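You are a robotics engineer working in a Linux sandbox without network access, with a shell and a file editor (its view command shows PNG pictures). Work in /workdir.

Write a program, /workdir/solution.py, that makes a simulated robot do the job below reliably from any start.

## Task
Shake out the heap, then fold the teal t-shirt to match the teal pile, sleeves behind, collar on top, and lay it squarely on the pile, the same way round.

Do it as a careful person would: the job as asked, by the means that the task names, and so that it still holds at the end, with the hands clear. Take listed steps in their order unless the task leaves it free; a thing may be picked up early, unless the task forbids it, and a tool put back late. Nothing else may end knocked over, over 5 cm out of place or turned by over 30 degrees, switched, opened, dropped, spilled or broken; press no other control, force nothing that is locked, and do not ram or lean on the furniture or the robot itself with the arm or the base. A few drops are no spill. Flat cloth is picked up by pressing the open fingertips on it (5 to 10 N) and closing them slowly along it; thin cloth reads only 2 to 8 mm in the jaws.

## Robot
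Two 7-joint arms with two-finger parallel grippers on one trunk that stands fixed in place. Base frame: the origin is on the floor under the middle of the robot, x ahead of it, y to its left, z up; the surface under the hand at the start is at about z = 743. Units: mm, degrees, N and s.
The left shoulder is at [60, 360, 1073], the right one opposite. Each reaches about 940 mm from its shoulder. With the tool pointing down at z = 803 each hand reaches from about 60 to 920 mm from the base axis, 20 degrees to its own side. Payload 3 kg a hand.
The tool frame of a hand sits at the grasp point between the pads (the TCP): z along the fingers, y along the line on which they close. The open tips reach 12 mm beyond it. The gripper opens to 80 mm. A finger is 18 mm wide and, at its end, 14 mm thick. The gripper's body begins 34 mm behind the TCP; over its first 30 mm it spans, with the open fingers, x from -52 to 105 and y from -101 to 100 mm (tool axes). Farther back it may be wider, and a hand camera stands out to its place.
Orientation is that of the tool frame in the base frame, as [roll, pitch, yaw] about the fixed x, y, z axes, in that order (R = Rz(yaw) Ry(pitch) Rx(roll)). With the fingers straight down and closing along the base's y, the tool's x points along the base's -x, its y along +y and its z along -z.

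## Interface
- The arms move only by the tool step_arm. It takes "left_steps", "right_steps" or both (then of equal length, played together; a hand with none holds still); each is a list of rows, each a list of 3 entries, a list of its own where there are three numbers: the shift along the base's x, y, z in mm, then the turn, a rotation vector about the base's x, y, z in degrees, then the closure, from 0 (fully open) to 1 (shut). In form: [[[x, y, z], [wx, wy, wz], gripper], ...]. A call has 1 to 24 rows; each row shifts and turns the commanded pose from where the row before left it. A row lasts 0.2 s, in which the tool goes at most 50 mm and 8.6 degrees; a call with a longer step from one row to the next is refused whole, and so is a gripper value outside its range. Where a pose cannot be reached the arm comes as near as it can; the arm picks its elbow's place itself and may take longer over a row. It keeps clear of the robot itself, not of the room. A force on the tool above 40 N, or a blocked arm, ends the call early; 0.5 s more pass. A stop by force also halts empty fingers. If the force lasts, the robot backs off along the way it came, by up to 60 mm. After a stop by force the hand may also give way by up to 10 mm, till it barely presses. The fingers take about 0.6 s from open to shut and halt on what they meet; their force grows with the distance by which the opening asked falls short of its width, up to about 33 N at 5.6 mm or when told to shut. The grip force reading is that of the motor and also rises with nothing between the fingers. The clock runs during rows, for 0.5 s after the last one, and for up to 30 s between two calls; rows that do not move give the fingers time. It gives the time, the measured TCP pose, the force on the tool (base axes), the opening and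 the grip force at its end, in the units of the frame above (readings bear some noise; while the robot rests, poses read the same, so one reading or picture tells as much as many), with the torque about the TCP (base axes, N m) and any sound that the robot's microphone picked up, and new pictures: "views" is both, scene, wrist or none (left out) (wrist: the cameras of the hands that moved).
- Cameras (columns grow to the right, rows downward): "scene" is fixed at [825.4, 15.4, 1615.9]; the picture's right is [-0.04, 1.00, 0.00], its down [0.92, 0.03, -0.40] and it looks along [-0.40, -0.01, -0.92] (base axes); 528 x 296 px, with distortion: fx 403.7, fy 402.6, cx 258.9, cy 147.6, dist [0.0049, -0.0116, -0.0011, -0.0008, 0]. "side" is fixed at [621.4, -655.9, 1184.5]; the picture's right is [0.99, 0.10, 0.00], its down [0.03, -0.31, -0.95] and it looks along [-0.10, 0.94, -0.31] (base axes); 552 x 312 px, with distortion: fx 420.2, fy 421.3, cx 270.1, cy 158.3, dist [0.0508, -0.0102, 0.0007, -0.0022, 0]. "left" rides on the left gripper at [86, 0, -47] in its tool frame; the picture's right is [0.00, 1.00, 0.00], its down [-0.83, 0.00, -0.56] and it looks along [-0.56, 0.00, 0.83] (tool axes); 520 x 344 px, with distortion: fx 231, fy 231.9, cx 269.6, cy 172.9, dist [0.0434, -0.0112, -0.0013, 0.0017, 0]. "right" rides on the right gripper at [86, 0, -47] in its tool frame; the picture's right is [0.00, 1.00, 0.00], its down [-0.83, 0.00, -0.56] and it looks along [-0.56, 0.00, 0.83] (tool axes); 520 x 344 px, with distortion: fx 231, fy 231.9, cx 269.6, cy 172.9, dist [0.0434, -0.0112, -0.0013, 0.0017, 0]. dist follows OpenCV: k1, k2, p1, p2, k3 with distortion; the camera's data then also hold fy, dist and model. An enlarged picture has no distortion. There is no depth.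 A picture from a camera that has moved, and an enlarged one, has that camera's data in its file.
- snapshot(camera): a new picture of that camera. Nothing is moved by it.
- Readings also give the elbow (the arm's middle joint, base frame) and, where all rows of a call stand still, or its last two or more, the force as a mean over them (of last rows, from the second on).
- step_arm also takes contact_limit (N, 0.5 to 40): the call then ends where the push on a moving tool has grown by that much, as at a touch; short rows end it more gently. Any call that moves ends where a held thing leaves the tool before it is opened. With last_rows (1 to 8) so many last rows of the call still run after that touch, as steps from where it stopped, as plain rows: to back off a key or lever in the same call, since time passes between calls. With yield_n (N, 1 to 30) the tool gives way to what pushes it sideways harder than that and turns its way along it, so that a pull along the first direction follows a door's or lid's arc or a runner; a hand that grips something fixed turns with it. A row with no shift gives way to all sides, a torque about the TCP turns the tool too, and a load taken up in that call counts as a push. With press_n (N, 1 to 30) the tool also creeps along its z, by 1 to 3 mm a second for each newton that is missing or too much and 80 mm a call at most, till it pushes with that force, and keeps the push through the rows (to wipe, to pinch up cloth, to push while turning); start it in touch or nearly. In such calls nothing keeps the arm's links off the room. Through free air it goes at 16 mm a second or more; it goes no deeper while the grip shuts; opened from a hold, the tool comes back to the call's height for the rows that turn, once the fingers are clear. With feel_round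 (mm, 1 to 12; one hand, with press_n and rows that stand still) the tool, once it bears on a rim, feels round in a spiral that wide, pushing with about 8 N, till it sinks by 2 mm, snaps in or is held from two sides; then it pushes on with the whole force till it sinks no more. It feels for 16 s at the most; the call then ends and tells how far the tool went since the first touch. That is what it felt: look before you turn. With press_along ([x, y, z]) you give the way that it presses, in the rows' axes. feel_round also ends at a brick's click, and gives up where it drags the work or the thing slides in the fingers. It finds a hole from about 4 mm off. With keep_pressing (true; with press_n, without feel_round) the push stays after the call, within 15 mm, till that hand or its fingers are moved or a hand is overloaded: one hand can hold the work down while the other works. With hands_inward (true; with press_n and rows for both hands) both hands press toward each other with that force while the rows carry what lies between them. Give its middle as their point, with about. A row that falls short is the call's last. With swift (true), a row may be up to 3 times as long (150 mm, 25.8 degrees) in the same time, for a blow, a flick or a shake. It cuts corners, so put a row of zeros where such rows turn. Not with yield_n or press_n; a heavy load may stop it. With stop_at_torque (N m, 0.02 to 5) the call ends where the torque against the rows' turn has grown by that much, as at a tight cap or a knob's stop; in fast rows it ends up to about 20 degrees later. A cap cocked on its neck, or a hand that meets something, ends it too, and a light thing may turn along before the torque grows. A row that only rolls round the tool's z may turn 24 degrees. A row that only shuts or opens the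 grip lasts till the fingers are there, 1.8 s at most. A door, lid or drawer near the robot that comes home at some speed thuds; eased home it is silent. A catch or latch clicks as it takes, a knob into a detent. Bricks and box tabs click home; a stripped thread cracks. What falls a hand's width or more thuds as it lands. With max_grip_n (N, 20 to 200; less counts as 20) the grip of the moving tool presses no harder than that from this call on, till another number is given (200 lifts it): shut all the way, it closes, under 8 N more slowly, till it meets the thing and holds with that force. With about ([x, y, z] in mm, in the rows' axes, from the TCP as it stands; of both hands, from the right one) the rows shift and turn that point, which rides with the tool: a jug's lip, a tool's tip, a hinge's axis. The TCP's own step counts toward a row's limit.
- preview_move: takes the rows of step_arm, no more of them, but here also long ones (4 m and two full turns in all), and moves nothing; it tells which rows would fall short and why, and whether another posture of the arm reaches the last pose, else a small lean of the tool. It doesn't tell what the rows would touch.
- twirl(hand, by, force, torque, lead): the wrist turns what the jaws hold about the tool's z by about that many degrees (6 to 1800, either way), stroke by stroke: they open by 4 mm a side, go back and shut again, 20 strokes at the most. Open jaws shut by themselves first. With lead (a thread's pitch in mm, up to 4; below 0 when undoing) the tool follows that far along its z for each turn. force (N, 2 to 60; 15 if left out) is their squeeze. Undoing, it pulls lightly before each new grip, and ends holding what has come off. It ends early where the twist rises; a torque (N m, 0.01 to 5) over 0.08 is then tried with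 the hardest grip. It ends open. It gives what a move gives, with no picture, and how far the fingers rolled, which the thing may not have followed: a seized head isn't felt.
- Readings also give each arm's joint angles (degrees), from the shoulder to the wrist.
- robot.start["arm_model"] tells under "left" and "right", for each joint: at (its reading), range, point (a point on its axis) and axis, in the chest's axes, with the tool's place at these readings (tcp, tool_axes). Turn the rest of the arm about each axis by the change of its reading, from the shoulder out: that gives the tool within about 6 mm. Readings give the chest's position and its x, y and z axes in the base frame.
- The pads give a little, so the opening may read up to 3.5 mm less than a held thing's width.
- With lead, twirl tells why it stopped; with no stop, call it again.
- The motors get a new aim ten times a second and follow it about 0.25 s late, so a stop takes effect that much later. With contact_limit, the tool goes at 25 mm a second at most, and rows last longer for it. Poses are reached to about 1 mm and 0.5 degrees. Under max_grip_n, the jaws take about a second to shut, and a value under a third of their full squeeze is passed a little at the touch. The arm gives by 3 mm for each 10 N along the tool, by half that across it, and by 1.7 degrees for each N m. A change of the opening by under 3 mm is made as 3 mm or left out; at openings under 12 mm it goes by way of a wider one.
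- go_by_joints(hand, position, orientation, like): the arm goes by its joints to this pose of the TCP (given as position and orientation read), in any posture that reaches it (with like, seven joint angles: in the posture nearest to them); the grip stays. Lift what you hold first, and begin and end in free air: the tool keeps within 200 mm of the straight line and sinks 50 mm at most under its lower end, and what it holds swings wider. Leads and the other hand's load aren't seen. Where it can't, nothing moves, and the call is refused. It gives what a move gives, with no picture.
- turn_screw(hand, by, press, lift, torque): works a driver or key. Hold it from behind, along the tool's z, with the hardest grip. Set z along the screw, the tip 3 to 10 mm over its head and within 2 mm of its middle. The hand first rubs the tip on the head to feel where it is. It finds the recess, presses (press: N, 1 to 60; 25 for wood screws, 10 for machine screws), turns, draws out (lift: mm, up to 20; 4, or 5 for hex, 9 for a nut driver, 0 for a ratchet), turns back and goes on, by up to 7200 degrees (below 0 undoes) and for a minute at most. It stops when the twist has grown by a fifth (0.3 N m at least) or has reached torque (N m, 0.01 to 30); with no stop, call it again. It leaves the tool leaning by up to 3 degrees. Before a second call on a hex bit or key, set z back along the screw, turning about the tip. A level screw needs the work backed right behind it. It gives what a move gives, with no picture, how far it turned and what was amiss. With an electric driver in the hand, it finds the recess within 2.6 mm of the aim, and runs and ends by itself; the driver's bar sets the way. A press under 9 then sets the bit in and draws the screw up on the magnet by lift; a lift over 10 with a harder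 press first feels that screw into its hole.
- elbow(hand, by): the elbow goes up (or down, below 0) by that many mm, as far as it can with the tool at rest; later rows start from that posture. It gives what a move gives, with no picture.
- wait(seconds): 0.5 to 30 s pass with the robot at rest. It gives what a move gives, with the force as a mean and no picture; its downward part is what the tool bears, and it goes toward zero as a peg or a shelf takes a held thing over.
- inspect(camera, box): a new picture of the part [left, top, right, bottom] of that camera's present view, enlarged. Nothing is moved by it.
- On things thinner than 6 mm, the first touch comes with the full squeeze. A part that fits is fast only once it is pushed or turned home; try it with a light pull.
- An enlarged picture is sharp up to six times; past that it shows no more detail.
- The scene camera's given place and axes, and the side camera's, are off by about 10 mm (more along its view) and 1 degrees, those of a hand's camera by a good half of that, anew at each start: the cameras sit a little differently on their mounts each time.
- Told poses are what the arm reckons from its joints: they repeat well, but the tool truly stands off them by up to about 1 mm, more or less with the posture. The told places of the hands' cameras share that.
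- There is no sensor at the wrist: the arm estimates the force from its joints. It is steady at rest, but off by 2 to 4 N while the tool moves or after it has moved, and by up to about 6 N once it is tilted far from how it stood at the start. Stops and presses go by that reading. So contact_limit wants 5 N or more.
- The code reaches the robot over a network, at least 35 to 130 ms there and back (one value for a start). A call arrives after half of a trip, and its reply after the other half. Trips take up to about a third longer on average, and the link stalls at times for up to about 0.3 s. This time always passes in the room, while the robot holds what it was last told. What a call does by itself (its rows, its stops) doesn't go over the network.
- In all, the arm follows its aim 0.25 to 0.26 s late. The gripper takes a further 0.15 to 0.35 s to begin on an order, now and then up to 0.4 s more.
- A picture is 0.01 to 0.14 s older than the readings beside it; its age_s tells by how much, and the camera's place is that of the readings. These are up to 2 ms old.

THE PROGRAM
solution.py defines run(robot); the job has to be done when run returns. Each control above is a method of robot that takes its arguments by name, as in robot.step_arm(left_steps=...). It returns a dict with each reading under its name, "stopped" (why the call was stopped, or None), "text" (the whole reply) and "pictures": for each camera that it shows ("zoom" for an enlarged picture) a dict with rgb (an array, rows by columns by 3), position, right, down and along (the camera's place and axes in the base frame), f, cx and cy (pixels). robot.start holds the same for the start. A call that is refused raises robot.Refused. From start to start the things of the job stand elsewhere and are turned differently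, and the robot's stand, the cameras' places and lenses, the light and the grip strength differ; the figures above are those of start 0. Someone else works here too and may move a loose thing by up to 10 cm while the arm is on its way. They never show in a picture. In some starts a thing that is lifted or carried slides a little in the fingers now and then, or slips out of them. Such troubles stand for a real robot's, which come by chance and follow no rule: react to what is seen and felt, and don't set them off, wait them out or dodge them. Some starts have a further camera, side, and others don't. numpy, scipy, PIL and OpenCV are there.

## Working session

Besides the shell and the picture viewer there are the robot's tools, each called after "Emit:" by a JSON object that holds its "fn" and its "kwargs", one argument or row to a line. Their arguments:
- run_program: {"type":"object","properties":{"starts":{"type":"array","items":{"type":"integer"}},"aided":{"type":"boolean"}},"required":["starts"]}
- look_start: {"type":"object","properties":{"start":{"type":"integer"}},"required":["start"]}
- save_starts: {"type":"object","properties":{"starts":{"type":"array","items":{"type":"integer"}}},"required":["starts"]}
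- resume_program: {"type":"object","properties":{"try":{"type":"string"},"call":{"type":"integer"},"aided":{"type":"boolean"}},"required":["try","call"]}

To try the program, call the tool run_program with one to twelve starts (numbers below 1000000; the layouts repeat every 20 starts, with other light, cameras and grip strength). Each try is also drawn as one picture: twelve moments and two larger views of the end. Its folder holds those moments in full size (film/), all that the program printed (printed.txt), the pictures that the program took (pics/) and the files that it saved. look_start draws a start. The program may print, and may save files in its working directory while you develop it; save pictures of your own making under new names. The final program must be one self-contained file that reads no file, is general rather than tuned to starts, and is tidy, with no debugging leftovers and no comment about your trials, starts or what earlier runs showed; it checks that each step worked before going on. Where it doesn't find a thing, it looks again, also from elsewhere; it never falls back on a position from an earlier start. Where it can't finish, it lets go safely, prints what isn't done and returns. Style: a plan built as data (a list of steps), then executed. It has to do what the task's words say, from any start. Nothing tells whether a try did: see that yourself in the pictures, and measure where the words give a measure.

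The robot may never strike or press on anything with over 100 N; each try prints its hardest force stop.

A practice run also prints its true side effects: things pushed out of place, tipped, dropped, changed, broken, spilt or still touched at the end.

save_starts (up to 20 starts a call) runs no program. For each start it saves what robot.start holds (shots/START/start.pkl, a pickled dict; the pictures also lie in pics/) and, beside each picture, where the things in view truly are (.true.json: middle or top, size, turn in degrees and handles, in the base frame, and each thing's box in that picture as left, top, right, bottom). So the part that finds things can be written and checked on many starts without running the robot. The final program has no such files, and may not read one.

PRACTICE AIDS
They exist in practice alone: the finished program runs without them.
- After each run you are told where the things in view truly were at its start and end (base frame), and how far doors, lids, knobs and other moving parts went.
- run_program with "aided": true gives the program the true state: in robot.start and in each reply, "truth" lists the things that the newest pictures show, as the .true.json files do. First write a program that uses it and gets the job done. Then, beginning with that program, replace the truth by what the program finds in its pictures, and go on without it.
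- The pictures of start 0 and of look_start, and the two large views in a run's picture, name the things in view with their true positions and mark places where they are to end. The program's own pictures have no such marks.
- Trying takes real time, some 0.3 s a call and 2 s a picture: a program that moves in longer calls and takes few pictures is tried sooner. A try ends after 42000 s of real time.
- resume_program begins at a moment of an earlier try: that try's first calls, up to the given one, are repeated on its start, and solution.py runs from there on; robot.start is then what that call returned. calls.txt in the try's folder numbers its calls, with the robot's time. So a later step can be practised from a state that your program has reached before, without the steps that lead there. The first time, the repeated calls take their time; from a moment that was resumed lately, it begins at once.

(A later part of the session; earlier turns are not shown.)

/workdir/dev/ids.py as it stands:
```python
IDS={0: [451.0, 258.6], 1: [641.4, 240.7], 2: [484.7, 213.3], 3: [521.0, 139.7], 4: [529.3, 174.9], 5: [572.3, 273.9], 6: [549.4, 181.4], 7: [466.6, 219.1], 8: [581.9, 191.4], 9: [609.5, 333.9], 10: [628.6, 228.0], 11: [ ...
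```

```bash
cd /workdir && ls dev tmp && wc -l dev/*.py solution.py && cat dev/mk.sh && cat dev/core.py
```

```text
dev:
b1.py
b2.py
b3.py
base.py
c1.py
cal0.py
core.py
core_old.py
d1.py
dbg.py
e1.py
e2.py
e3.py
ids.py
job.py
mk.sh
mock.py
moves.py
old
sight.py
sol_b1.py
t1.py
t2.py
top.py

tmp:
L01_pile.pkl
L01_survey.pkl
L02_end.pkl
L02_pile.pkl
L03_end.pkl
L03_op0.pkl
L04_end.pkl
L04_op1.pkl
L05_op2.pkl
L06_op3.pkl
L07_op4.pkl
L08_op5.pkl
a_left.pkl
a_right.pkl
b_left.pkl
b_right.pkl
c.py
d.py
f.py
g.py
g2.py
h.py
h2.py
h3.py
h4.py
h5.py
j.py
k.py
k2.py
lib.py
log.txt
m.py
p.py
s0_left.pkl
s0_right.pkl
s1_left.pkl
s1_right.pkl
s2_left.pkl
s2_right.pkl
sw.py
x.py
   110 dev/b1.py
   116 dev/b2.py
   131 dev/b3.py
    46 dev/base.py
   119 dev/c1.py
    79 dev/cal0.py
   419 dev/core.py
   354 dev/core_old.py
   116 dev/d1.py
    33 dev/dbg.py
    15 dev/e1.py
    41 dev/e2.py
    28 dev/e3.py
     1 dev/ids.py
   342 dev/job.py
    30 dev/mock.py
    96 dev/moves.py
   168 dev/sight.py
   496 dev/sol_b1.py
    33 dev/t1.py
    21 dev/t2.py
    34 dev/top.py
  1176 solution.py
  4004 total
#!/bin/bash
# usage: mk.sh main.py [extra line]   |   mk.sh final
cd /workdir
if [ "$1" = final ]; then cat dev/core.py dev/moves.py dev/sight.py dev/job.py > solution.py
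else (cat dev/core.py dev/moves.py dev/sight.py dev/job.py dev/ids.py dev/dbg.py dev/$1; echo "$2") > solution.py; fi
import itertools
import math
from dataclasses import dataclass, replace

import cv2
import numpy as np
from scipy import ndimage
from scipy.optimize import least_squares
from scipy.spatial.distance import cdist
from scipy.spatial.transform import Rotation

HANDS = ("left", "right")
SIDE = {"left": 1.0, "right": -1.0}
TABLE_Z = 743.0
PILE_Z = 782.0
TIP = 12.0
CELL = 2.0
GRID_X = np.arange(220.0, 1060.0, CELL)
GRID_Y = np.arange(-560.0, 640.0, CELL)
GRID = np.stack(np.meshgrid(GRID_X, GRID_Y, indexing="ij"), -1)
DOWN = np.diag([-1.0, 1.0, -1.0])
ROWS_PER_CALL = 10


def vec(*values):
    return np.array(values, float)


def unit(v):
    return np.asarray(v, float) / np.maximum(np.linalg.norm(v, axis=-1, keepdims=True), 1e-9)


def norm(v):
    return float(np.linalg.norm(v))


def heading(v):
    return math.degrees(math.atan2(v[1], v[0]))


def towards(angle):
    return vec(math.cos(math.radians(angle)), math.sin(math.radians(angle)))


def across(v):
    return vec(-v[1], v[0])


def wrap(angle, middle=0.0, period=360.0):
    return middle + (angle - middle + period / 2) % period - period / 2


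def at(xy, z):
    return vec(xy[0], xy[1], z)


def cell_of(xy):
    return (np.asarray(xy) - GRID[0, 0]) / CELL


def sample(image, xy):
    cells = cell_of(xy)
    return ndimage.map_coordinates(image, [cells[..., 0], cells[..., 1]], order=1, mode="nearest")


def disc(radius):
    size = 2 * int(round(radius / CELL)) + 1
    return cv2.getStructuringElement(cv2.MORPH_ELLIPSE, (size, size))


# ---------------------------------------------------------------- arms

def tool_matrix(yaw, lean):
    tilt = Rotation.from_rotvec(np.asarray(lean, float) @ [[0, 1, 0], [-1, 0, 0]], degrees=True)
    return (tilt * Rotation.from_euler("z", yaw, degrees=True)).as_matrix() @ DOWN


@dataclass(frozen=True)
class Pose:
    """A hand's TCP, its turn about the vertical, its body's lean (degrees, in x and y) and jaw gap."""
    p: np.ndarray
    yaw: float = 0.0
    lean: tuple = (0.0, 0.0)
    gap: float = 80.0

    def matrix(self):
        return tool_matrix(self.yaw, self.lean)

    def blend(self, other, t):
        lean = np.array(self.lean) * (1 - t) + np.array(other.lean) * t
        return Pose(self.p * (1 - t) + other.p * t, self.yaw * (1 - t) + other.yaw * t,
                    tuple(lean), self.gap * (1 - t) + other.gap * t)

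    def moved(self, *shift):
        return replace(self, p=self.p + vec(*shift))


HAND_BALLS = np.array([[0, 0, -8], [-8, -64, -66], [-8, -20, -66], [-8, 20, -66], [-8, 64, -66], [78, 0, -58],
                       [0, 0, -135], [0, 0, -195], [0, 0, -250]], float)
HAND_RADII = [22, 44, 44, 44, 44, 46, 54, 62, 62]
LEFT_RADII, RIGHT_RADII = np.array(HAND_RADII + [72, 88] + [102] * 5), np.array(HAND_RADII + [84, 90, 90, 86, 82, 82, 82])
HAND_CORNERS = np.array([[x, y, -34] for x, y in
                         [(-52, 0), (-35, -101), (-35, 101), (35, -101), (35, 101), (105, -25), (105, 25)]], float)
ANY_LEAN = np.array([(x, y) for x in range(-56, 57, 8) for y in range(-56, 57, 8) if math.hypot(x, y) < 60], float)
UPPER_ARM, FOREARM, FULL_STRETCH, ELBOW_ROOM = 326.6, 392.8, 700.0, 372.0


def shoulder(hand):
    return vec(60, 360 * SIDE[hand], 1073)


def tool_points(model, angles):
    """The TCP and the ends of the tool's axes at these joint angles."""
    points = np.array(model["tcp"]) + 100 * np.vstack([np.zeros(3), model["tool_axes"]])
    for axis, point, change in reversed(list(zip(model["axis"], model["point"], np.subtract(angles, model["at"])))):
        points = Rotation.from_rotvec(np.array(axis) * change, degrees=True).apply(points - point) + point
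    return points


def yaw_room(hand, pose):
    """Degrees left to the last wrist joint before its stop."""
    bearing = heading((pose.p - shoulder(hand))[:2])
    return 160 - abs(pose.yaw - bearing + 45 * SIDE[hand])


def arm_shapes(hand, pose, extra_leans, pile):
    """For each extra lean: balls that cover the arm, the mm by which it overreaches or meets the room, and
    how near the shoulder and the wrist come to their singular postures."""
    matrices = tool_matrix(pose.yaw, extra_leans + pose.lean)
    axis, root = matrices[:, :, 2], shoulder(hand)
    back = pose.p - 207 * axis
    wrist = back + 88 * unit(np.cross(axis, np.cross(root - back, axis)))
    stretch = np.linalg.norm(wrist - root, axis=1, keepdims=True)
    line, span = unit(wrist - root), np.minimum(stretch, UPPER_ARM + FOREARM - 1)
    along = (UPPER_ARM ** 2 - FOREARM ** 2 + span ** 2) / (2 * span)
    rise = np.sqrt(np.maximum(UPPER_ARM ** 2 - along ** 2, 0))
    elbow = root + along * line + rise * unit(vec(0, 0, 1) - line * line[:, 2:])
    links = [wrist + (elbow - wrist) * t for t in np.linspace(0, 1, 6)] + [(elbow + root) / 2]
    balls = np.hstack([pose.p + HAND_BALLS @ matrices.transpose(0, 2, 1), np.stack(links, 1)])
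    corners = pose.p + HAND_CORNERS @ matrices.transpose(0, 2, 1)
    floor = np.where(pile is not None and pile.covers(corners[..., :2], 20), PILE_Z + 6, TABLE_Z + 10)
    trouble = np.maximum(stretch[:, 0] - FULL_STRETCH, 0) + np.maximum(floor - corners[..., 2], 0).max(1)
    ahead = unit(line[:, :2])
    pitch = [np.degrees(np.arctan2(-v[:, 2], (v[:, :2] * ahead).sum(1))) for v in (axis, wrist - elbow)]
    strain = 0.5 * np.maximum(36 - (pitch[0] - pitch[1]), 0)
    if hand == "left":
        trouble += 0.4 * np.maximum(elbow[:, 1] - ELBOW_ROOM, 0)
        strain += 0.15 * np.maximum(130 - ((elbow - root)[:, :2] * ahead).sum(1), 0)
    return balls, trouble, strain


def can_reach(hand, pose):
    return arm_shapes(hand, pose, ANY_LEAN, None)[1].min() < 2


def leant(poses, pile, before=((0, 0), (0, 0)), choices=(ANY_LEAN, ANY_LEAN)):
    """Leans both hands till they reach and keep apart. Returns the poses, the added leans and the trouble left."""
    options = []
    for hand, last, extra in zip(HANDS, before, choices):
        balls, trouble, strain = arm_shapes(hand, poses[hand], extra, pile)
        effort = strain + ((extra ** 2).sum(1) + 0.7 * ((extra - last) ** 2).sum(1)) / 400
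        order = np.argsort(trouble + effort)[:90]
        options.append((extra[order], balls[order], trouble[order], effort[order]))
    for count in (1, 90):
        (extra_l, balls_l, trouble_l, effort_l), (extra_r, balls_r, trouble_r, effort_r) = (
            [part[:count] for part in option] for option in options)
        gaps = cdist(balls_l.reshape(-1, 3), balls_r.reshape(-1, 3)).reshape(len(balls_l), len(LEFT_RADII), len(balls_r), -1)
        gaps = gaps - LEFT_RADII[:, None, None] - RIGHT_RADII
        clearance = gaps.min((1, 3))
        crowding = 0.2 * np.maximum(20 - clearance, 0) + 0.08 * np.maximum(90 - gaps[:, 8:, :, 8:].min((1, 3)), 0)
        if crowding[0, 0] == 0:
            break
    trouble = trouble_l[:, None] + trouble_r + np.maximum(8 - clearance, 0)
    effort = effort_l[:, None] + effort_r + crowding
    i, j = np.unravel_index(np.argmin(trouble + effort), trouble.shape)
    added = extra_l[i], extra_r[j]
    return ({hand: replace(poses[hand], lean=tuple(extra + poses[hand].lean)) for hand, extra in zip(HANDS, added)},
            added, float(trouble[i, j]))


def rows_through(start, waypoints, step, turn):
    """Poses of both hands, row by row, from start through the waypoints ({hand: Pose})."""
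    rows = [start]
    for goal in waypoints:
        last, count = rows[-1], 1
        for hand in goal:
            angle = math.hypot(goal[hand].yaw - last[hand].yaw, norm(np.subtract(goal[hand].lean, last[hand].lean)))
            count = max(count, math.ceil(norm(goal[hand].p - last[hand].p) / step), math.ceil(angle / turn))
        rows += [{hand: last[hand].blend(goal.get(hand, last[hand]), (i + 1) / count) for hand in HANDS}
                 for i in range(count)]
    return rows[1:]


def cleared(rows, pile):
    """The rows with the leans that they need, and the worst trouble that is left in them."""
    path, added, worst = [], np.zeros((2, 2)), 0.0
    for poses in rows:
        poses, added, trouble = leant(poses, pile, added)
        path.append(poses)
        worst = max(worst, trouble + sum(max(-yaw_room(hand, poses[hand]), 0) for hand in HANDS))
    return path, worst


class Arms:
    """Plays waypoints, each {hand: Pose}, as rows of step_arm."""

    def __init__(self, robot):
        self.robot = robot
        self.reply, self.pile = robot.start, None
        self.pose = {hand: self.measured(hand, 0.0, self.opening(hand)) for hand in HANDS}

    def opening(self, hand):
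        return float(self.reply[hand + "_opening"])

    def force(self, hand):
        return np.array(self.reply[hand + "_force"], float)

    def wait(self, seconds):
        self.reply = self.robot.wait(seconds=seconds)

    def measured(self, hand, near_yaw, gap):
        matrix = Rotation.from_euler("xyz", self.reply[hand + "_orientation"], degrees=True).as_matrix()
        up = -matrix[:, 2]
        lean = unit(up[:2]) * math.degrees(math.acos(min(up[2], 1.0)))
        turn = DOWN @ tool_matrix(0.0, lean).T @ matrix @ DOWN
        return Pose(np.array(self.reply[hand + "_position"], float), wrap(heading(turn[:2, 0]), near_yaw),
                    tuple(lean), gap)

    def go(self, *waypoints, step=48.0, exact=False, **options):
        """Moves through the waypoints, leaning the hands where needed. Returns why it was stopped, or None."""
        most, most_turn = (149.0, 25.0) if options.get("swift") else (49.5, 8.3)
        path = rows_through(self.pose, waypoints, step, 0.8 * most_turn)
        if not exact:
            path = rows_through(self.pose, cleared(path, self.pile)[0], most, most_turn)
        hands = [hand for hand in HANDS if not exact or any(hand in point for point in waypoints)]
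        shortfalls = 0
        while path:
            rows = path[:math.ceil(len(path) / math.ceil(len(path) / ROWS_PER_CALL))]
            if not exact and rows[-1]["left"].p[1] > max(self.pose["left"].p[1] + 40, 130):
                _, tilt, twist = self.reply["left_joint angles"][:3]
                self.untwist("left", 12 if tilt * twist > 0 else 45)
            stopped = self.play(hands, rows, options)
            if stopped:
                return stopped
            away = [max(norm(self.pose[hand].p - row[hand].p) for hand in hands) for row in rows]
            done = len(rows) if away[-1] < 15 or "press_n" in options else int(np.argmin(away)) + 1
            shortfalls += done < len(rows)
            if shortfalls > 3:
                return "the arms fall short"
            path = rows_through(self.pose, path[done:], most, most_turn)
        return None

    def untwist(self, hand, allowed):
        """Takes the twist out of an upper arm, so that its elbow stands upright; the hand ends where it is."""
        angles, model = np.array(self.reply[hand + "_joint angles"]), self.robot.start["arm_model"][hand]
        if abs(angles[2]) <= allowed and abs(angles[4]) < 110 and angles[5] > 5:
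            return
        bearing, goal = heading(self.pose[hand].p - shoulder(hand)), tool_points(model, angles)
        guess = [-SIDE[hand] * bearing, 20, 0, 100, 0, 80, SIDE[hand] * (self.pose[hand].yaw - bearing)]
        like = least_squares(lambda q: np.r_[(tool_points(model, q) - goal).ravel(), q[2]], guess).x
        try:
            self.reply = self.robot.go_by_joints(hand=hand, position=self.reply[hand + "_position"],
                                                 orientation=self.reply[hand + "_orientation"], like=like.tolist())
        except self.robot.Refused:
            self.reply = self.robot.elbow(hand=hand, by=120)

    def play(self, hands, path, options):
        steps = {}
        for hand in hands:
            poses = [self.pose[hand]] + [row[hand] for row in path]
            steps[hand + "_steps"] = [
                [(b.p - a.p).round(3).tolist(),
                 Rotation.from_matrix(b.matrix() @ a.matrix().T).as_rotvec(degrees=True).round(4).tolist(),
                 float(np.clip(1 - b.gap / 80, 0, 1))] for a, b in zip(poses, poses[1:])]
        self.reply = self.robot.step_arm(**steps, **options)
        stopped = self.reply["stopped"]
        for hand in hands:
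            told = path[-1][hand]
            found = self.measured(hand, (told.yaw + self.pose[hand].yaw) / 2, told.gap)
            astray = stopped or "press_n" in options or norm(found.p - told.p) > 4
            self.pose[hand] = found if astray else told.blend(found, 0.4)
        return stopped


# ---------------------------------------------------------------- cameras

class View:
    """One picture of a hand camera, with the camera's corrected place."""

    def __init__(self, picture, hand, mount):
        self.rgb, self.hand = picture["rgb"], hand
        self.told_place = np.array(picture["position"], float)
        axes = np.array([picture["right"], picture["down"], picture["along"]], float).T
        self.told_axes = Rotation.from_matrix(axes).as_matrix()
        self.lens = np.array([[picture["f"], 0, picture["cx"]],
                              [0, picture.get("fy", picture["f"]), picture["cy"]], [0, 0, 1]], float)
        self.dist = np.array(picture.get("dist", np.zeros(5)), float)
        self.remount(mount)

    def remount(self, mount):
        self.place = self.told_place + self.told_axes @ mount[:3]
        self.axes = self.told_axes @ Rotation.from_rotvec(mount[3:], degrees=True).as_matrix()

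    def project(self, points):
        local = (points - self.place) @ self.axes
        x, y = np.moveaxis(local[..., :2] / np.maximum(local[..., 2:], 1e-3), -1, 0)
        k1, k2, p1, p2, k3 = self.dist
        r = np.minimum(x * x + y * y, 3.0)
        gain = 1 + r * (k1 + r * (k2 + r * k3))
        u = x * gain + 2 * p1 * x * y + p2 * (r + 2 * x * x)
        v = y * gain + 2 * p2 * x * y + p1 * (r + 2 * y * y)
        return np.stack([u * self.lens[0, 0] + self.lens[0, 2], v * self.lens[1, 1] + self.lens[1, 2]], -1)

    def directions(self, pixels):
        flat = cv2.undistortPoints(np.asarray(pixels, float).reshape(-1, 1, 2), self.lens, self.dist).reshape(-1, 2)
        rays = np.c_[flat, np.ones(len(flat))]
        return rays / np.linalg.norm(rays, axis=1, keepdims=True)

    def unhidden(self):
        """The part of the picture that the hand's own open fingers leave free."""
        rows, columns = np.indices(self.rgb.shape[:2])
        x, y = (columns - self.lens[0, 2]) / self.lens[0, 0], (rows - self.lens[1, 2]) / self.lens[1, 1]
        return ~((y > 0.24) & (abs(x) > 0.27) & (abs(x) < 0.72 + 1.2 * (y - 0.24)))

    def from_above(self, image, z, outside=0):
        pixels = self.project(np.dstack([GRID, np.full(GRID.shape[:2], z)])).astype(np.float32)
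        return cv2.remap(image, pixels[..., 0], pixels[..., 1], cv2.INTER_LINEAR, borderValue=outside)

    def tealness(self):
        rgb = self.rgb.astype(np.float32)
        return (rgb[..., 1] - rgb[..., 0]) / (rgb[..., 1] + rgb[..., 0] + 20)


def fit_mounts(views):
    """How each camera sits on its hand: rays to the same feature have to meet."""
    sift = cv2.SIFT_create(1200, contrastThreshold=0.015)
    features = []
    for view in views:
        points, looks = sift.detectAndCompute(cv2.cvtColor(view.rgb, cv2.COLOR_RGB2GRAY), view.unhidden().astype(np.uint8))
        if len(points) > 10:
            features.append((view, view.directions([point.pt for point in points]), looks))
    pairs = []
    for (a, rays_a, looks_a), (b, rays_b, looks_b) in itertools.combinations(features, 2):
        good = [m for m, n in cv2.BFMatcher().knnMatch(looks_a, looks_b, k=2) if m.distance < 0.75 * n.distance]
        if len(good) > 3:
            pairs.append((a, b, rays_a[[m.queryIdx for m in good]], rays_b[[m.trainIdx for m in good]]))

    def meetings(mounts):
        for view in views:
            view.remount(mounts.reshape(2, 6)[HANDS.index(view.hand)])
        gaps, heights = [], []
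        for a, b, rays_a, rays_b in pairs:
            rays_a, rays_b, base = rays_a @ a.axes.T, rays_b @ b.axes.T, b.place - a.place
            normal = np.cross(rays_a, rays_b)
            size = np.linalg.norm(normal, axis=1) + 1e-9
            gaps.append(normal @ base / size)
            heights.append(a.place[2] + rays_a[:, 2] * (np.cross(base, rays_b) * normal).sum(1) / size ** 2)
        return np.concatenate(gaps), np.concatenate(heights)

    mounts, spread = np.zeros(12), np.tile([5, 5, 8, 0.5, 0.5, 0.5], 2)
    for gate in (20, 6, 3) if pairs else ():
        gaps, heights = meetings(mounts)
        keep = (abs(gaps) < gate) & (abs(heights - TABLE_Z - 40) < 110)
        mounts = least_squares(lambda m: np.r_[meetings(m)[0][keep], m / spread], mounts, loss="soft_l1").x
    for view in views:
        view.remount(mounts.reshape(2, 6)[HANDS.index(view.hand)])
    return dict(zip(HANDS, mounts.reshape(2, 6)))


def teal_map(views, z):
    """Cells of the plane at height z that every camera which sees them finds covered with teal cloth."""
    seen = np.zeros(GRID.shape[:2], bool)
    covered = np.ones(GRID.shape[:2], bool)
    for view in views:
        teal = view.tealness()
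        inside = ndimage.binary_fill_holes(teal > 0.08)
        teal = np.where(inside, np.maximum(teal, 0.12), teal).astype(np.float32)
        free = view.from_above(view.unhidden().astype(np.float32), z) > 0.99
        covered &= ~free | (view.from_above(teal, z) > 0.08)
        seen |= free
    return cv2.morphologyEx((covered & seen).astype(np.uint8), cv2.MORPH_OPEN, disc(2)).astype(bool)


def blobs(mask, least_area=4000):
    labels, count = ndimage.label(mask)
    found = [ndimage.binary_fill_holes(labels == i) for i in range(1, count + 1)
             if (labels == i).sum() * CELL ** 2 > least_area]
    return sorted(found, key=np.sum, reverse=True)


def outline(mask):
    contours, _ = cv2.findContours(mask.astype(np.uint8), cv2.RETR_EXTERNAL, cv2.CHAIN_APPROX_NONE)
    cells = max(contours, key=len)[:, 0]
    return GRID[cells[:, 1], cells[:, 0]]


@dataclass
class Tip:
    """A corner of an outline: where it is, which way it points, and the share of cloth round it."""
    xy: np.ndarray
    out: np.ndarray
    filled: float


def tips_of(mask, radius=26.0):
    kernel = disc(radius).astype(np.float32)
    kernel /= kernel.sum()
    image = mask.astype(np.float32)
    edge = outline(mask)
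    share = cv2.filter2D(image, -1, kernel)
    filled = sample(share, edge)
    middle = np.stack([sample(cv2.filter2D(image * GRID[..., i].astype(np.float32), -1, kernel), edge)
                       for i in range(2)], -1) / filled[:, None]
    sharpest = ndimage.minimum_filter1d(filled, 25, mode="wrap")
    found = []
    for i in np.flatnonzero((filled <= sharpest) & (filled < 0.45)):
        if all(norm(edge[i] - tip.xy) > 15 for tip in found):
            found.append(Tip(edge[i], unit(edge[i] - middle[i]), float(filled[i])))
    return found
```

```bash
cd /workdir && cat dev/moves.py && cat dev/job.py
```

```text
# ---------------------------------------------------------------- two-handed moves

@dataclass(frozen=True)
class Grip:
    """A pinch: its place, the headings of the cloth's edge from it and of the line of closing, and the layers' height."""
    xy: np.ndarray
    out: float
    closing: float
    gap: float
    thick: float = 7.0

    def pose(self, half_turns):
        return Pose(at(self.xy, TABLE_Z + TIP + self.thick), wrap(self.closing - 90) + 180 * half_turns, gap=self.gap)


@dataclass(frozen=True)
class Hold:
    """Both hands on one cloth: the point between them, the heading from the right one to the left, their distance."""
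    middle: np.ndarray
    line: float
    span: float
    twists: dict

    @classmethod
    def of(cls, poses):
        left, right = (poses[hand].p for hand in HANDS)
        line = wrap(heading(left - right), 90)
        return cls((left + right) / 2, line, norm((left - right)[:2]), {hand: poses[hand].yaw - line for hand in HANDS})

    def poses(self, lean=(0.0, 0.0)):
        return {hand: Pose(self.middle + at(SIDE[hand] * self.span / 2 * towards(self.line), 0),
                           self.line + self.twists[hand], tuple(lean), 0.0) for hand in HANDS}

    def to(self, xy, z, **changes):
        return replace(self, middle=at(xy, z), **changes)

    def way_to(self, goal):
        """Waypoints on which the hands keep their distance while the line between them turns."""
        count = 1 + int(abs(goal.line - self.line) // 20)
        return [Hold(self.middle + (goal.middle - self.middle) * t, self.line + (goal.line - self.line) * t,
                     self.span + (goal.span - self.span) * t,
                     {hand: self.twists[hand] * (1 - t) + goal.twists[hand] * t for hand in HANDS}).poses()
                for t in np.arange(1, count + 1) / count]


def choose_pinch(options, route, pile):
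    """Which of the options ({hand: Grip}) to take, and which way round, so that the route after it can be followed."""
    plans = []
    for taken in options:
        for half_turns in itertools.product((-1, 0, 1), repeat=len(taken)):
            pinch = {hand: taken[hand].pose(turns) for hand, turns in zip(taken, half_turns)}
            waypoints = route(pinch, taken)
            if min(yaw_room(hand, point[hand]) for point in [pinch] + waypoints for hand in point) < 0:
                continue
            sideways = [np.outer(np.arange(-24, 25, 4), towards(taken[hand].closing + 90 if hand in taken else 0))
                        for hand in HANDS]
            start, _, trouble = leant({**PARKED, **pinch}, pile, choices=sideways)
            path, worst = cleared(rows_through(start, waypoints, 130, 45), pile)
            leans = np.mean([norm(poses[hand].lean) for poses in [start] + path for hand in HANDS])
            turning = sum(abs(pinch[hand].yaw) for hand in pinch)
            plans.append((max(trouble, worst), 0.1 * leans + 0.003 * turning, {hand: start[hand] for hand in taken}, taken))
    if not plans:
        return math.inf, None, None
    trouble, _, pinch, taken = min(plans, key=lambda plan: plan[0] + plan[1])
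    return trouble, pinch, taken


PARKED = {hand: Pose(vec(600, 300 * SIDE[hand], 1130), 0, (24, 0)) for hand in HANDS}


def tips_outward(hold, taken):
    """The hold in which both pinched tips point away from each other."""
    return replace(hold, twists={hand: hold.twists[hand] + wrap(hold.line + 90 - 90 * SIDE[hand] - taken[hand].out)
                                 for hand in HANDS})


def laying(hold, start, end):
    """Waypoints that lower hanging cloth onto the table while they draw it from start to end."""
    way = unit(end - start)
    slack = hold.span * 0.97
    return [hold.to(start, 1185).poses(), hold.to(end - 35 * way, TABLE_Z + 50, span=slack).poses(),
            hold.to(end, TABLE_Z + 27, span=slack).poses()]


def folding(pinch, targets):
    """Waypoints that carry each pinched point over in an arch to its target."""
    waypoints = []
    for t in (0.12, 0.3, 0.5, 0.7, 0.88, 1.0):
        waypoints.append({})
        for hand, pose in pinch.items():
            way = targets[hand] - pose.p
            rise = way[2] * t ** 0.5 + 0.35 * norm(way) * math.sin(math.pi * t) ** 0.8
            waypoints[-1][hand] = Pose(pose.p + at(way * t, rise), pose.yaw, tuple(np.multiply(pose.lean, 1 - t)), 0.0)
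    return waypoints


# ---------------------------------------------------------------- the job

SURVEY = [{"left": Pose(vec(590, 150, 1190), 0, (20, 0)), "right": Pose(vec(590, -290, 1190), 0, (20, 0))},
          {"left": Pose(vec(600, 300, 1060), -75, (0, -28)), "right": Pose(vec(600, -280, 1060), 75, (0, 28))},
          {"left": Pose(vec(520, 200, 1020), -20, (-15, 5)), "right": Pose(vec(520, -200, 1020), 20, (-15, -5))}]
LOOKS = [{"left": Pose(vec(570, 60, 1170), 0, (28, 0)), "right": Pose(vec(570, -240, 1170), 0, (28, 0))},
         {"left": Pose(vec(700, 60, 1120), 0, (16, 0)), "right": Pose(vec(700, -240, 1120), 0, (16, 0))}]
SHAKE_AT, DRAW_FROM, DRAW_TO = vec(570, -70), vec(790, -100), vec(365, -100)
EMPTY, FIRM = 0.8, 1.95
HEM_TURN, LAY_STEP, FOLD_LIMIT = 0, 130, 60
FOLD_INSET, FOLD_GAP, FOLD_ASIDE, HANG, LEAD, END_AT, END_Z, HEM_SHORT = 14, 46, 65, 230, 124, -92, 32, 34


def strip_width(ahead):
    """The width to fold to; the hem's end is narrower, so that it stays hidden."""
    return float(np.interp(ahead, [0, 330], [174, 192]))


class Job:
    def __init__(self, robot):
        self.robot, self.arms = robot, Arms(robot)
        self.mounts = {hand: np.zeros(6) for hand in HANDS}
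        self.sight = self.spine = None
        self.held_at = []

    @property
    def pile(self):
        return self.arms.pile

    # -------- looking

    def views_from(self, *places):
        views = []
        for poses in places:
            self.arms.go(poses, step=100, swift=True)
            for hand in HANDS if poses is LOOKS[0] else ():
                self.arms.untwist(hand, 20)
            views += [View(self.robot.snapshot(camera=hand)["pictures"][hand], hand, self.mounts[hand]) for hand in poses]
        return views

    def look(self):
        self.sight = Sight(self.views_from(*LOOKS), self.pile)

    def look_at_pile(self):
        above = Pose(at(self.pile.origin + (45, 0), 1040), 0, (28, 0))
        return self.views_from({"left": above, "right": PARKED["right"]})[:1]

    # -------- handling cloth

    def nip(self, poses):
        """Presses the open fingertips on the cloth and closes them along it."""
        arms = self.arms
        arms.go({hand: pose.moved(0, 0, 20) for hand, pose in poses.items()}, poses, exact=True)
        if any(norm(arms.pose[hand].p - poses[hand].p) > 12 for hand in poses):
            raise Trouble("the hands did not get to the cloth")
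        arms.pose.update({hand: replace(arms.pose[hand], gap=arms.opening(hand)) for hand in poses})
        for _ in range(4):
            arms.go(*[{hand: arms.pose[hand] for hand in poses}] * 5, exact=True, press_n=7)
            if min(arms.force(hand)[2] for hand in poses) > 4.5:
                break
        arms.go({hand: replace(arms.pose[hand], gap=0.0) for hand in poses}, exact=True, max_grip_n=20)

    def pinch(self, options, route):
        """Takes the cloth at the grips; a hand that catches too little tries again farther in."""
        trouble, poses, taken = choose_pinch(options, route, self.pile)
        if trouble > 40:
            raise OutOfReach("the hands cannot get there")
        arms = self.arms
        arms.go({**PARKED, **{hand: replace(pose, p=at(pose.p, 960)) for hand, pose in poses.items()}}, step=100, swift=True)
        for hand in poses:
            arms.untwist(hand, 30)
        for enough in (FIRM, FIRM, EMPTY):
            self.nip(poses)
            poses = {hand: pose.moved(*(-6 * towards(taken[hand].out)), 0) for hand, pose in poses.items()
                     if arms.opening(hand) < enough}
            if not poses:
                return {hand: arms.pose[hand] for hand in taken}, taken
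            arms.go({hand: replace(arms.pose[hand].moved(0, 0, 8), gap=pose.gap) for hand, pose in poses.items()},
                    {hand: pose.moved(0, 0, 50) for hand, pose in poses.items()}, exact=True)
        raise Trouble("the fingers catch no cloth")

    def carry(self, waypoints, step, **options):
        stopped = self.arms.go(*waypoints, step=step, swift=True, **options)
        if stopped or any(self.arms.opening(hand) < EMPTY for hand in waypoints[-1]):
            raise Trouble(stopped or "the cloth slipped out")

    def let_go(self, gap=32.0, back=(0.0, 0.0)):
        arms = self.arms
        free = {hand: replace(pose, gap=gap) for hand, pose in arms.pose.items() if pose.gap < 1}
        if free:
            self.held_at = [pose.p[:2] for pose in free.values()]
            arms.go(free, {hand: pose.moved(*back, 35) for hand, pose in free.items()}, exact=True)
        low = {hand: replace(pose, p=at(pose.p, 920)) for hand, pose in arms.pose.items() if pose.p[2] < 900}
        if low:
            arms.go(low, step=70, swift=True)

    def set_down(self):
        """Lays down on the mat whatever the hands still hold aloft, and lets go."""
        arms = self.arms
        if any(pose.gap < 1 and arms.opening(hand) > EMPTY and pose.p[2] > 860 for hand, pose in arms.pose.items()):
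            hold = Hold.of(arms.pose)
            high = hold.to(DRAW_FROM, 1185, line=90.0, span=min(hold.span, 300))
            arms.go(*hold.way_to(high), *laying(high, DRAW_FROM, DRAW_TO), step=110, swift=True)
        self.let_go()
        self.held_at = []

    def stretch(self, hold, widest):
        """Widens the hold till the cloth is taut."""
        arms = self.arms
        while hold.span < widest - 5:
            wider = replace(hold, span=min(hold.span + 120, widest)).poses()
            stopped = arms.go({hand: replace(arms.pose[hand], p=wider[hand].p) for hand in HANDS},
                              step=10, exact=True, contact_limit=5)
            hold = replace(hold, span=Hold.of(arms.pose).span)
            if min(arms.opening(hand) for hand in HANDS) < EMPTY:
                raise Trouble("the cloth slipped out")
            if stopped or (arms.force("right") - arms.force("left"))[:2] @ towards(hold.line) > 7:
                break
        return replace(hold, span=hold.span - 10)

    def spread(self, grips, hanging, way, widest, lay_step):
        """Lifts the shirt by two grips, stretches and shakes it, and lays it down along a way."""
        def lifting(pinch, taken):
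            low = Hold.of(pinch)
            low = low.to(low.middle, TABLE_Z + 90)
            high = hanging(low, taken).to(SHAKE_AT, 1200)
            return high, [low.poses()] + low.way_to(high)

        def route(pinch, taken):
            high, lift = lifting(pinch, taken)
            return lift + laying(replace(high, span=max(high.span, 0.75 * widest)), *way(pinch))

        pinch, taken = self.pinch([dict(zip(HANDS, pair)) for pair in (grips, grips[::-1])], route)
        high, lift = lifting(pinch, taken)
        self.carry(lift, 110)
        high = self.stretch(high, widest)
        up, down = high.to(SHAKE_AT, 1250).poses(), high.to(SHAKE_AT, 1150).poses()
        lay = laying(high, *way(pinch))
        self.carry([up, down, down, up, up, down, down, up], 110)
        self.carry(lay[:1], 90)
        self.carry(lay[1:], lay_step)
        self.let_go()

    def fold(self, moves, left_first, draw=vec(0, 0, 0)):
        """Carries two grips over to their targets, after drawing the whole shirt a little way."""
        grips, targets = (dict(zip(HANDS, part)) for part in zip(*sorted(moves, key=lambda move: -move[0].xy @ left_first)))

        def route(pinch, taken):
            drawn = {hand: replace(pose.moved(*draw), gap=0.0) for hand, pose in pinch.items()}
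            return [drawn] * bool(draw.any()) + folding(drawn, {hand: targets[hand] + at(draw, 0) for hand in HANDS})

        self.carry(route(*self.pinch([grips], route)), 60)
        self.let_go()

    # -------- the steps

    def survey(self):
        views = self.views_from(*SURVEY)
        self.mounts = fit_mounts(views)
        self.arms.pile = find_pile(views) or find_pile(self.views_from(*LOOKS, PARKED))
        if not self.pile:
            raise Trouble("the pile is not in view")
        self.arms.pile = find_pile(self.look_at_pile()) or self.pile
        self.sight = Sight(views, self.pile)

    def shake_out(self):
        def hanging(low, taken):
            return replace(tips_outward(low, taken), line=90.0, span=low.span + 30)

        for pair in self.sight.tip_pairs(self.held_at):
            grips = [Grip(tip.xy - 22 * tip.out, heading(tip.out), heading(tip.out) + 90, 42) for tip in pair]
            try:
                self.spread(grips, hanging, lambda pinch: (DRAW_FROM, DRAW_TO), 600, 80)
                return self.look()
            except OutOfReach:
                continue
        raise Trouble("no two tips of the shirt are in reach")

    def lay_flat(self):
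        """Lifts the shirt by its hem and lays it on its front, across the table."""
        hem = self.sight.hem()
        out = heading(-hem.along)
        front = out + 180 * self.sight.face_up(hem)
        pile_edge = min(self.pile.point(ahead, aside)[1] for ahead in (115, -115) for aside in (95, -95))

        def hanging(low, taken):
            return replace(low, line=0.0, span=low.span - 10)

        def way(pinch):
            facing = towards(front - Hold.of(pinch).line)[1]
            end = vec(495, np.clip(pile_edge - 425, -280, -262) if facing < 0 else min(pile_edge - 65, 105))
            return end - (0, 430 * np.sign(facing)), end

        if HEM_TURN:
            grips = [Grip(self.sight.corner(hem, side, 15, 18), out - 45 * side, out + 90, 32) for side in (1, -1)]
        else:
            grips = [Grip(self.sight.corner(hem, side, 18, 12), out - 20 * side, out, 36) for side in (1, -1)]
        self.spread(grips, hanging, way, 320, LAY_STEP)
        self.look()

    def fold_side(self, side):
        sight, spine = self.sight, self.spine
        sleeve, out = sight.sleeve(spine, side), heading(side * across(spine.along))
        grips = [Grip(sight.corner(spine, side, 22, 18), out, out, 30), Grip(sleeve.xy - 20 * sleeve.out, out, out, 30)]
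        targets = []
        for grip, height in zip(grips, (24, 30)):
            ahead, aside = spine.local(grip.xy)
            half, other = strip_width(ahead) / 2, sight.flank(spine, -side, max(ahead, 60), 20)
            crease = half + 2.5 + (np.clip(half - other, -8, 8) if other < 125 else 0)
            targets.append(at(spine.point(ahead, 2 * side * crease - aside), TABLE_Z + height))
        self.fold(zip(grips, targets), vec(0, 1))
        self.look()

    def fold_in_half(self):
        sight, spine = self.sight, self.spine
        out = heading(-spine.along)
        grips = [Grip(sight.corner(spine, side, 18, 9), out, out, 40, 10) for side in (1, -1)]
        aheads, asides = spine.local(np.array([grip.xy for grip in grips]))
        collar = max(sight.end(spine, 1, 0, 70), (sight.end(spine, 1, 75) + sight.end(spine, 1, -75)) / 2 + 12)
        middle = (sight.flank(spine, 1, 350, 25) - sight.flank(spine, -1, 350, 25)) / 2
        targets = [at(spine.point(collar - HEM_SHORT - ahead, middle + aside), TABLE_Z + 40)
                   for ahead, aside in zip(aheads - aheads.mean(), asides - asides.mean())]
        draw = targets[0][1] - FOLD_LIMIT
        self.fold(zip(grips, targets), vec(-1, 0), at(-draw * spine.along, 14) * (draw > 10))
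        self.look()

    def bundle(self):
        return Box.round(opened(self.sight.mask, 20), self.spine.along)

    def lay_on_pile(self):
        bundle = self.bundle()
        self.arms.pile = find_pile(self.look_at_pile()) or self.pile
        edges = np.array([self.sight.end(bundle, -1, aside) for aside in (FOLD_ASIDE, -FOLD_ASIDE)])
        edges = np.clip(edges.mean(), edges - 4, edges + 4)
        out = heading(-bundle.along)
        self.move_bundle([Grip(bundle.point(edge + FOLD_INSET, aside), out, out, FOLD_GAP, 14)
                          for edge, aside in zip(edges, (FOLD_ASIDE, -FOLD_ASIDE))], bundle.along, out)

    def move_bundle(self, grips, along, chest):
        """Hangs the folded shirt from its fold, turns its chest away and lays it on the pile from the far end."""
        pile = self.pile
        turn = heading(pile.along) - chest

        def stages(pinch, taken):
            low = Hold.of(pinch)
            start, top = low.middle, PILE_Z + HANG
            lift = [low.to(start[:2] + ahead * along, start[2] + rise) for ahead, rise in ((10, 45), (50, 200))]
            turned = low.to(vec(590, start[1]) if start[1] < 100 else start[:2] + 120 * along, top + 45, line=wrap(low.line + turn, 90))
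            lead = next((ahead for ahead in range(LEAD, 0, -4)
                         if can_reach("right", turned.to(pile.point(ahead, 0), top + 12).poses()["right"])), 0)
            lay = [turned.to(pile.point(ahead, 0), z).poses() for ahead, z in
                   ((lead, top + 45), (lead, top + 12), (lead - 30, top - 14), (END_AT + 22, PILE_Z + END_Z + 20),
                    (END_AT, PILE_Z + END_Z))]
            lift.append(lift[-1].to(lift[-1].middle, top + 20))
            return [hold.poses() for hold in lift] + lift[-1].way_to(turned), lay[:1], lay[1:]

        left_first = towards(90 - turn)
        taken = dict(zip(HANDS, sorted(grips, key=lambda grip: -grip.xy @ left_first)))
        lift, travel, lay = stages(*self.pinch([taken], lambda pinch, taken: sum(stages(pinch, taken), [])))
        self.carry(lift, 55)
        self.carry(travel, 55)
        self.carry(lay, 40)
        self.let_go(24, -12 * pile.along)

    # -------- the checks

    def all_found(self):
        return bool(self.pile and self.sight)

    def hem_shows(self):
        return self.sight.hem() is not None

    def lies_flat(self):
        sight, hem = self.sight, self.sight.hem()
        if hem is None or len(sight.flower) > 20 or abs(hem.along[1]) < 0.9:
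            return False
        spine = self.spine = sight.spine(hem)
        return all(min(sight.flank(spine, side, ahead) for ahead in (60, 130, 200)) > 140
                   and sight.flank(spine, side, 310, 80) > 174 and 372 < sight.end(spine, 1, 97 * side) < 430
                   for side in (1, -1))

    def side_folded(self, side):
        return all(abs(self.sight.flank(self.spine, side, ahead, 20) - strip_width(ahead) / 2) < 22
                   for ahead in range(30, 380, 40))

    def half_folded(self):
        bundle = self.bundle()
        return 195 < bundle.length < 255 and 165 < bundle.width < 215

    def on_pile(self):
        return True


@dataclass(frozen=True)
class Step:
    name: str
    act: callable
    check: callable
    tries: int = 2


PLAN = [Step("find the pile and the heap", Job.survey, Job.all_found),
        Step("shake out the heap", Job.shake_out, Job.hem_shows),
        Step("lay the shirt flat on its front", Job.lay_flat, Job.lies_flat, 3),
        Step("fold the first side in", lambda job: job.fold_side(1), lambda job: job.side_folded(1)),
        Step("fold the second side in", lambda job: job.fold_side(-1), lambda job: job.side_folded(1) and job.side_folded(-1)),
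        Step("fold the hem up to the collar", Job.fold_in_half, Job.half_folded),
        Step("turn the shirt over onto the pile", Job.lay_on_pile, Job.on_pile)]
START_OVER, MOST_ATTEMPTS = 1, 16


def attempt(job, step):
    """Carries out one step and tells whether it worked. The hands are free afterwards."""
    try:
        step.act(job)
        return step.check(job)
    except (Trouble, job.robot.Refused) as trouble:
        print("%s: %s" % (step.name, trouble))
        job.set_down()
        if job.pile:
            job.look()
        return False


def run(robot):
    job, index, failures = Job(robot), 0, 0
    try:
        for _ in range(MOST_ATTEMPTS):
            step = PLAN[index]
            if attempt(job, step):
                index, failures = index + 1, 0
                if index == len(PLAN):
                    return
            else:
                failures += 1
                if index > START_OVER and (failures >= step.tries or not PLAN[index - 1].check(job)):
                    index, failures = START_OVER, 0
    except (Trouble, robot.Refused) as trouble:
        print(trouble)
    print("Not done: " + "; ".join(step.name for step in PLAN[index:]))
```

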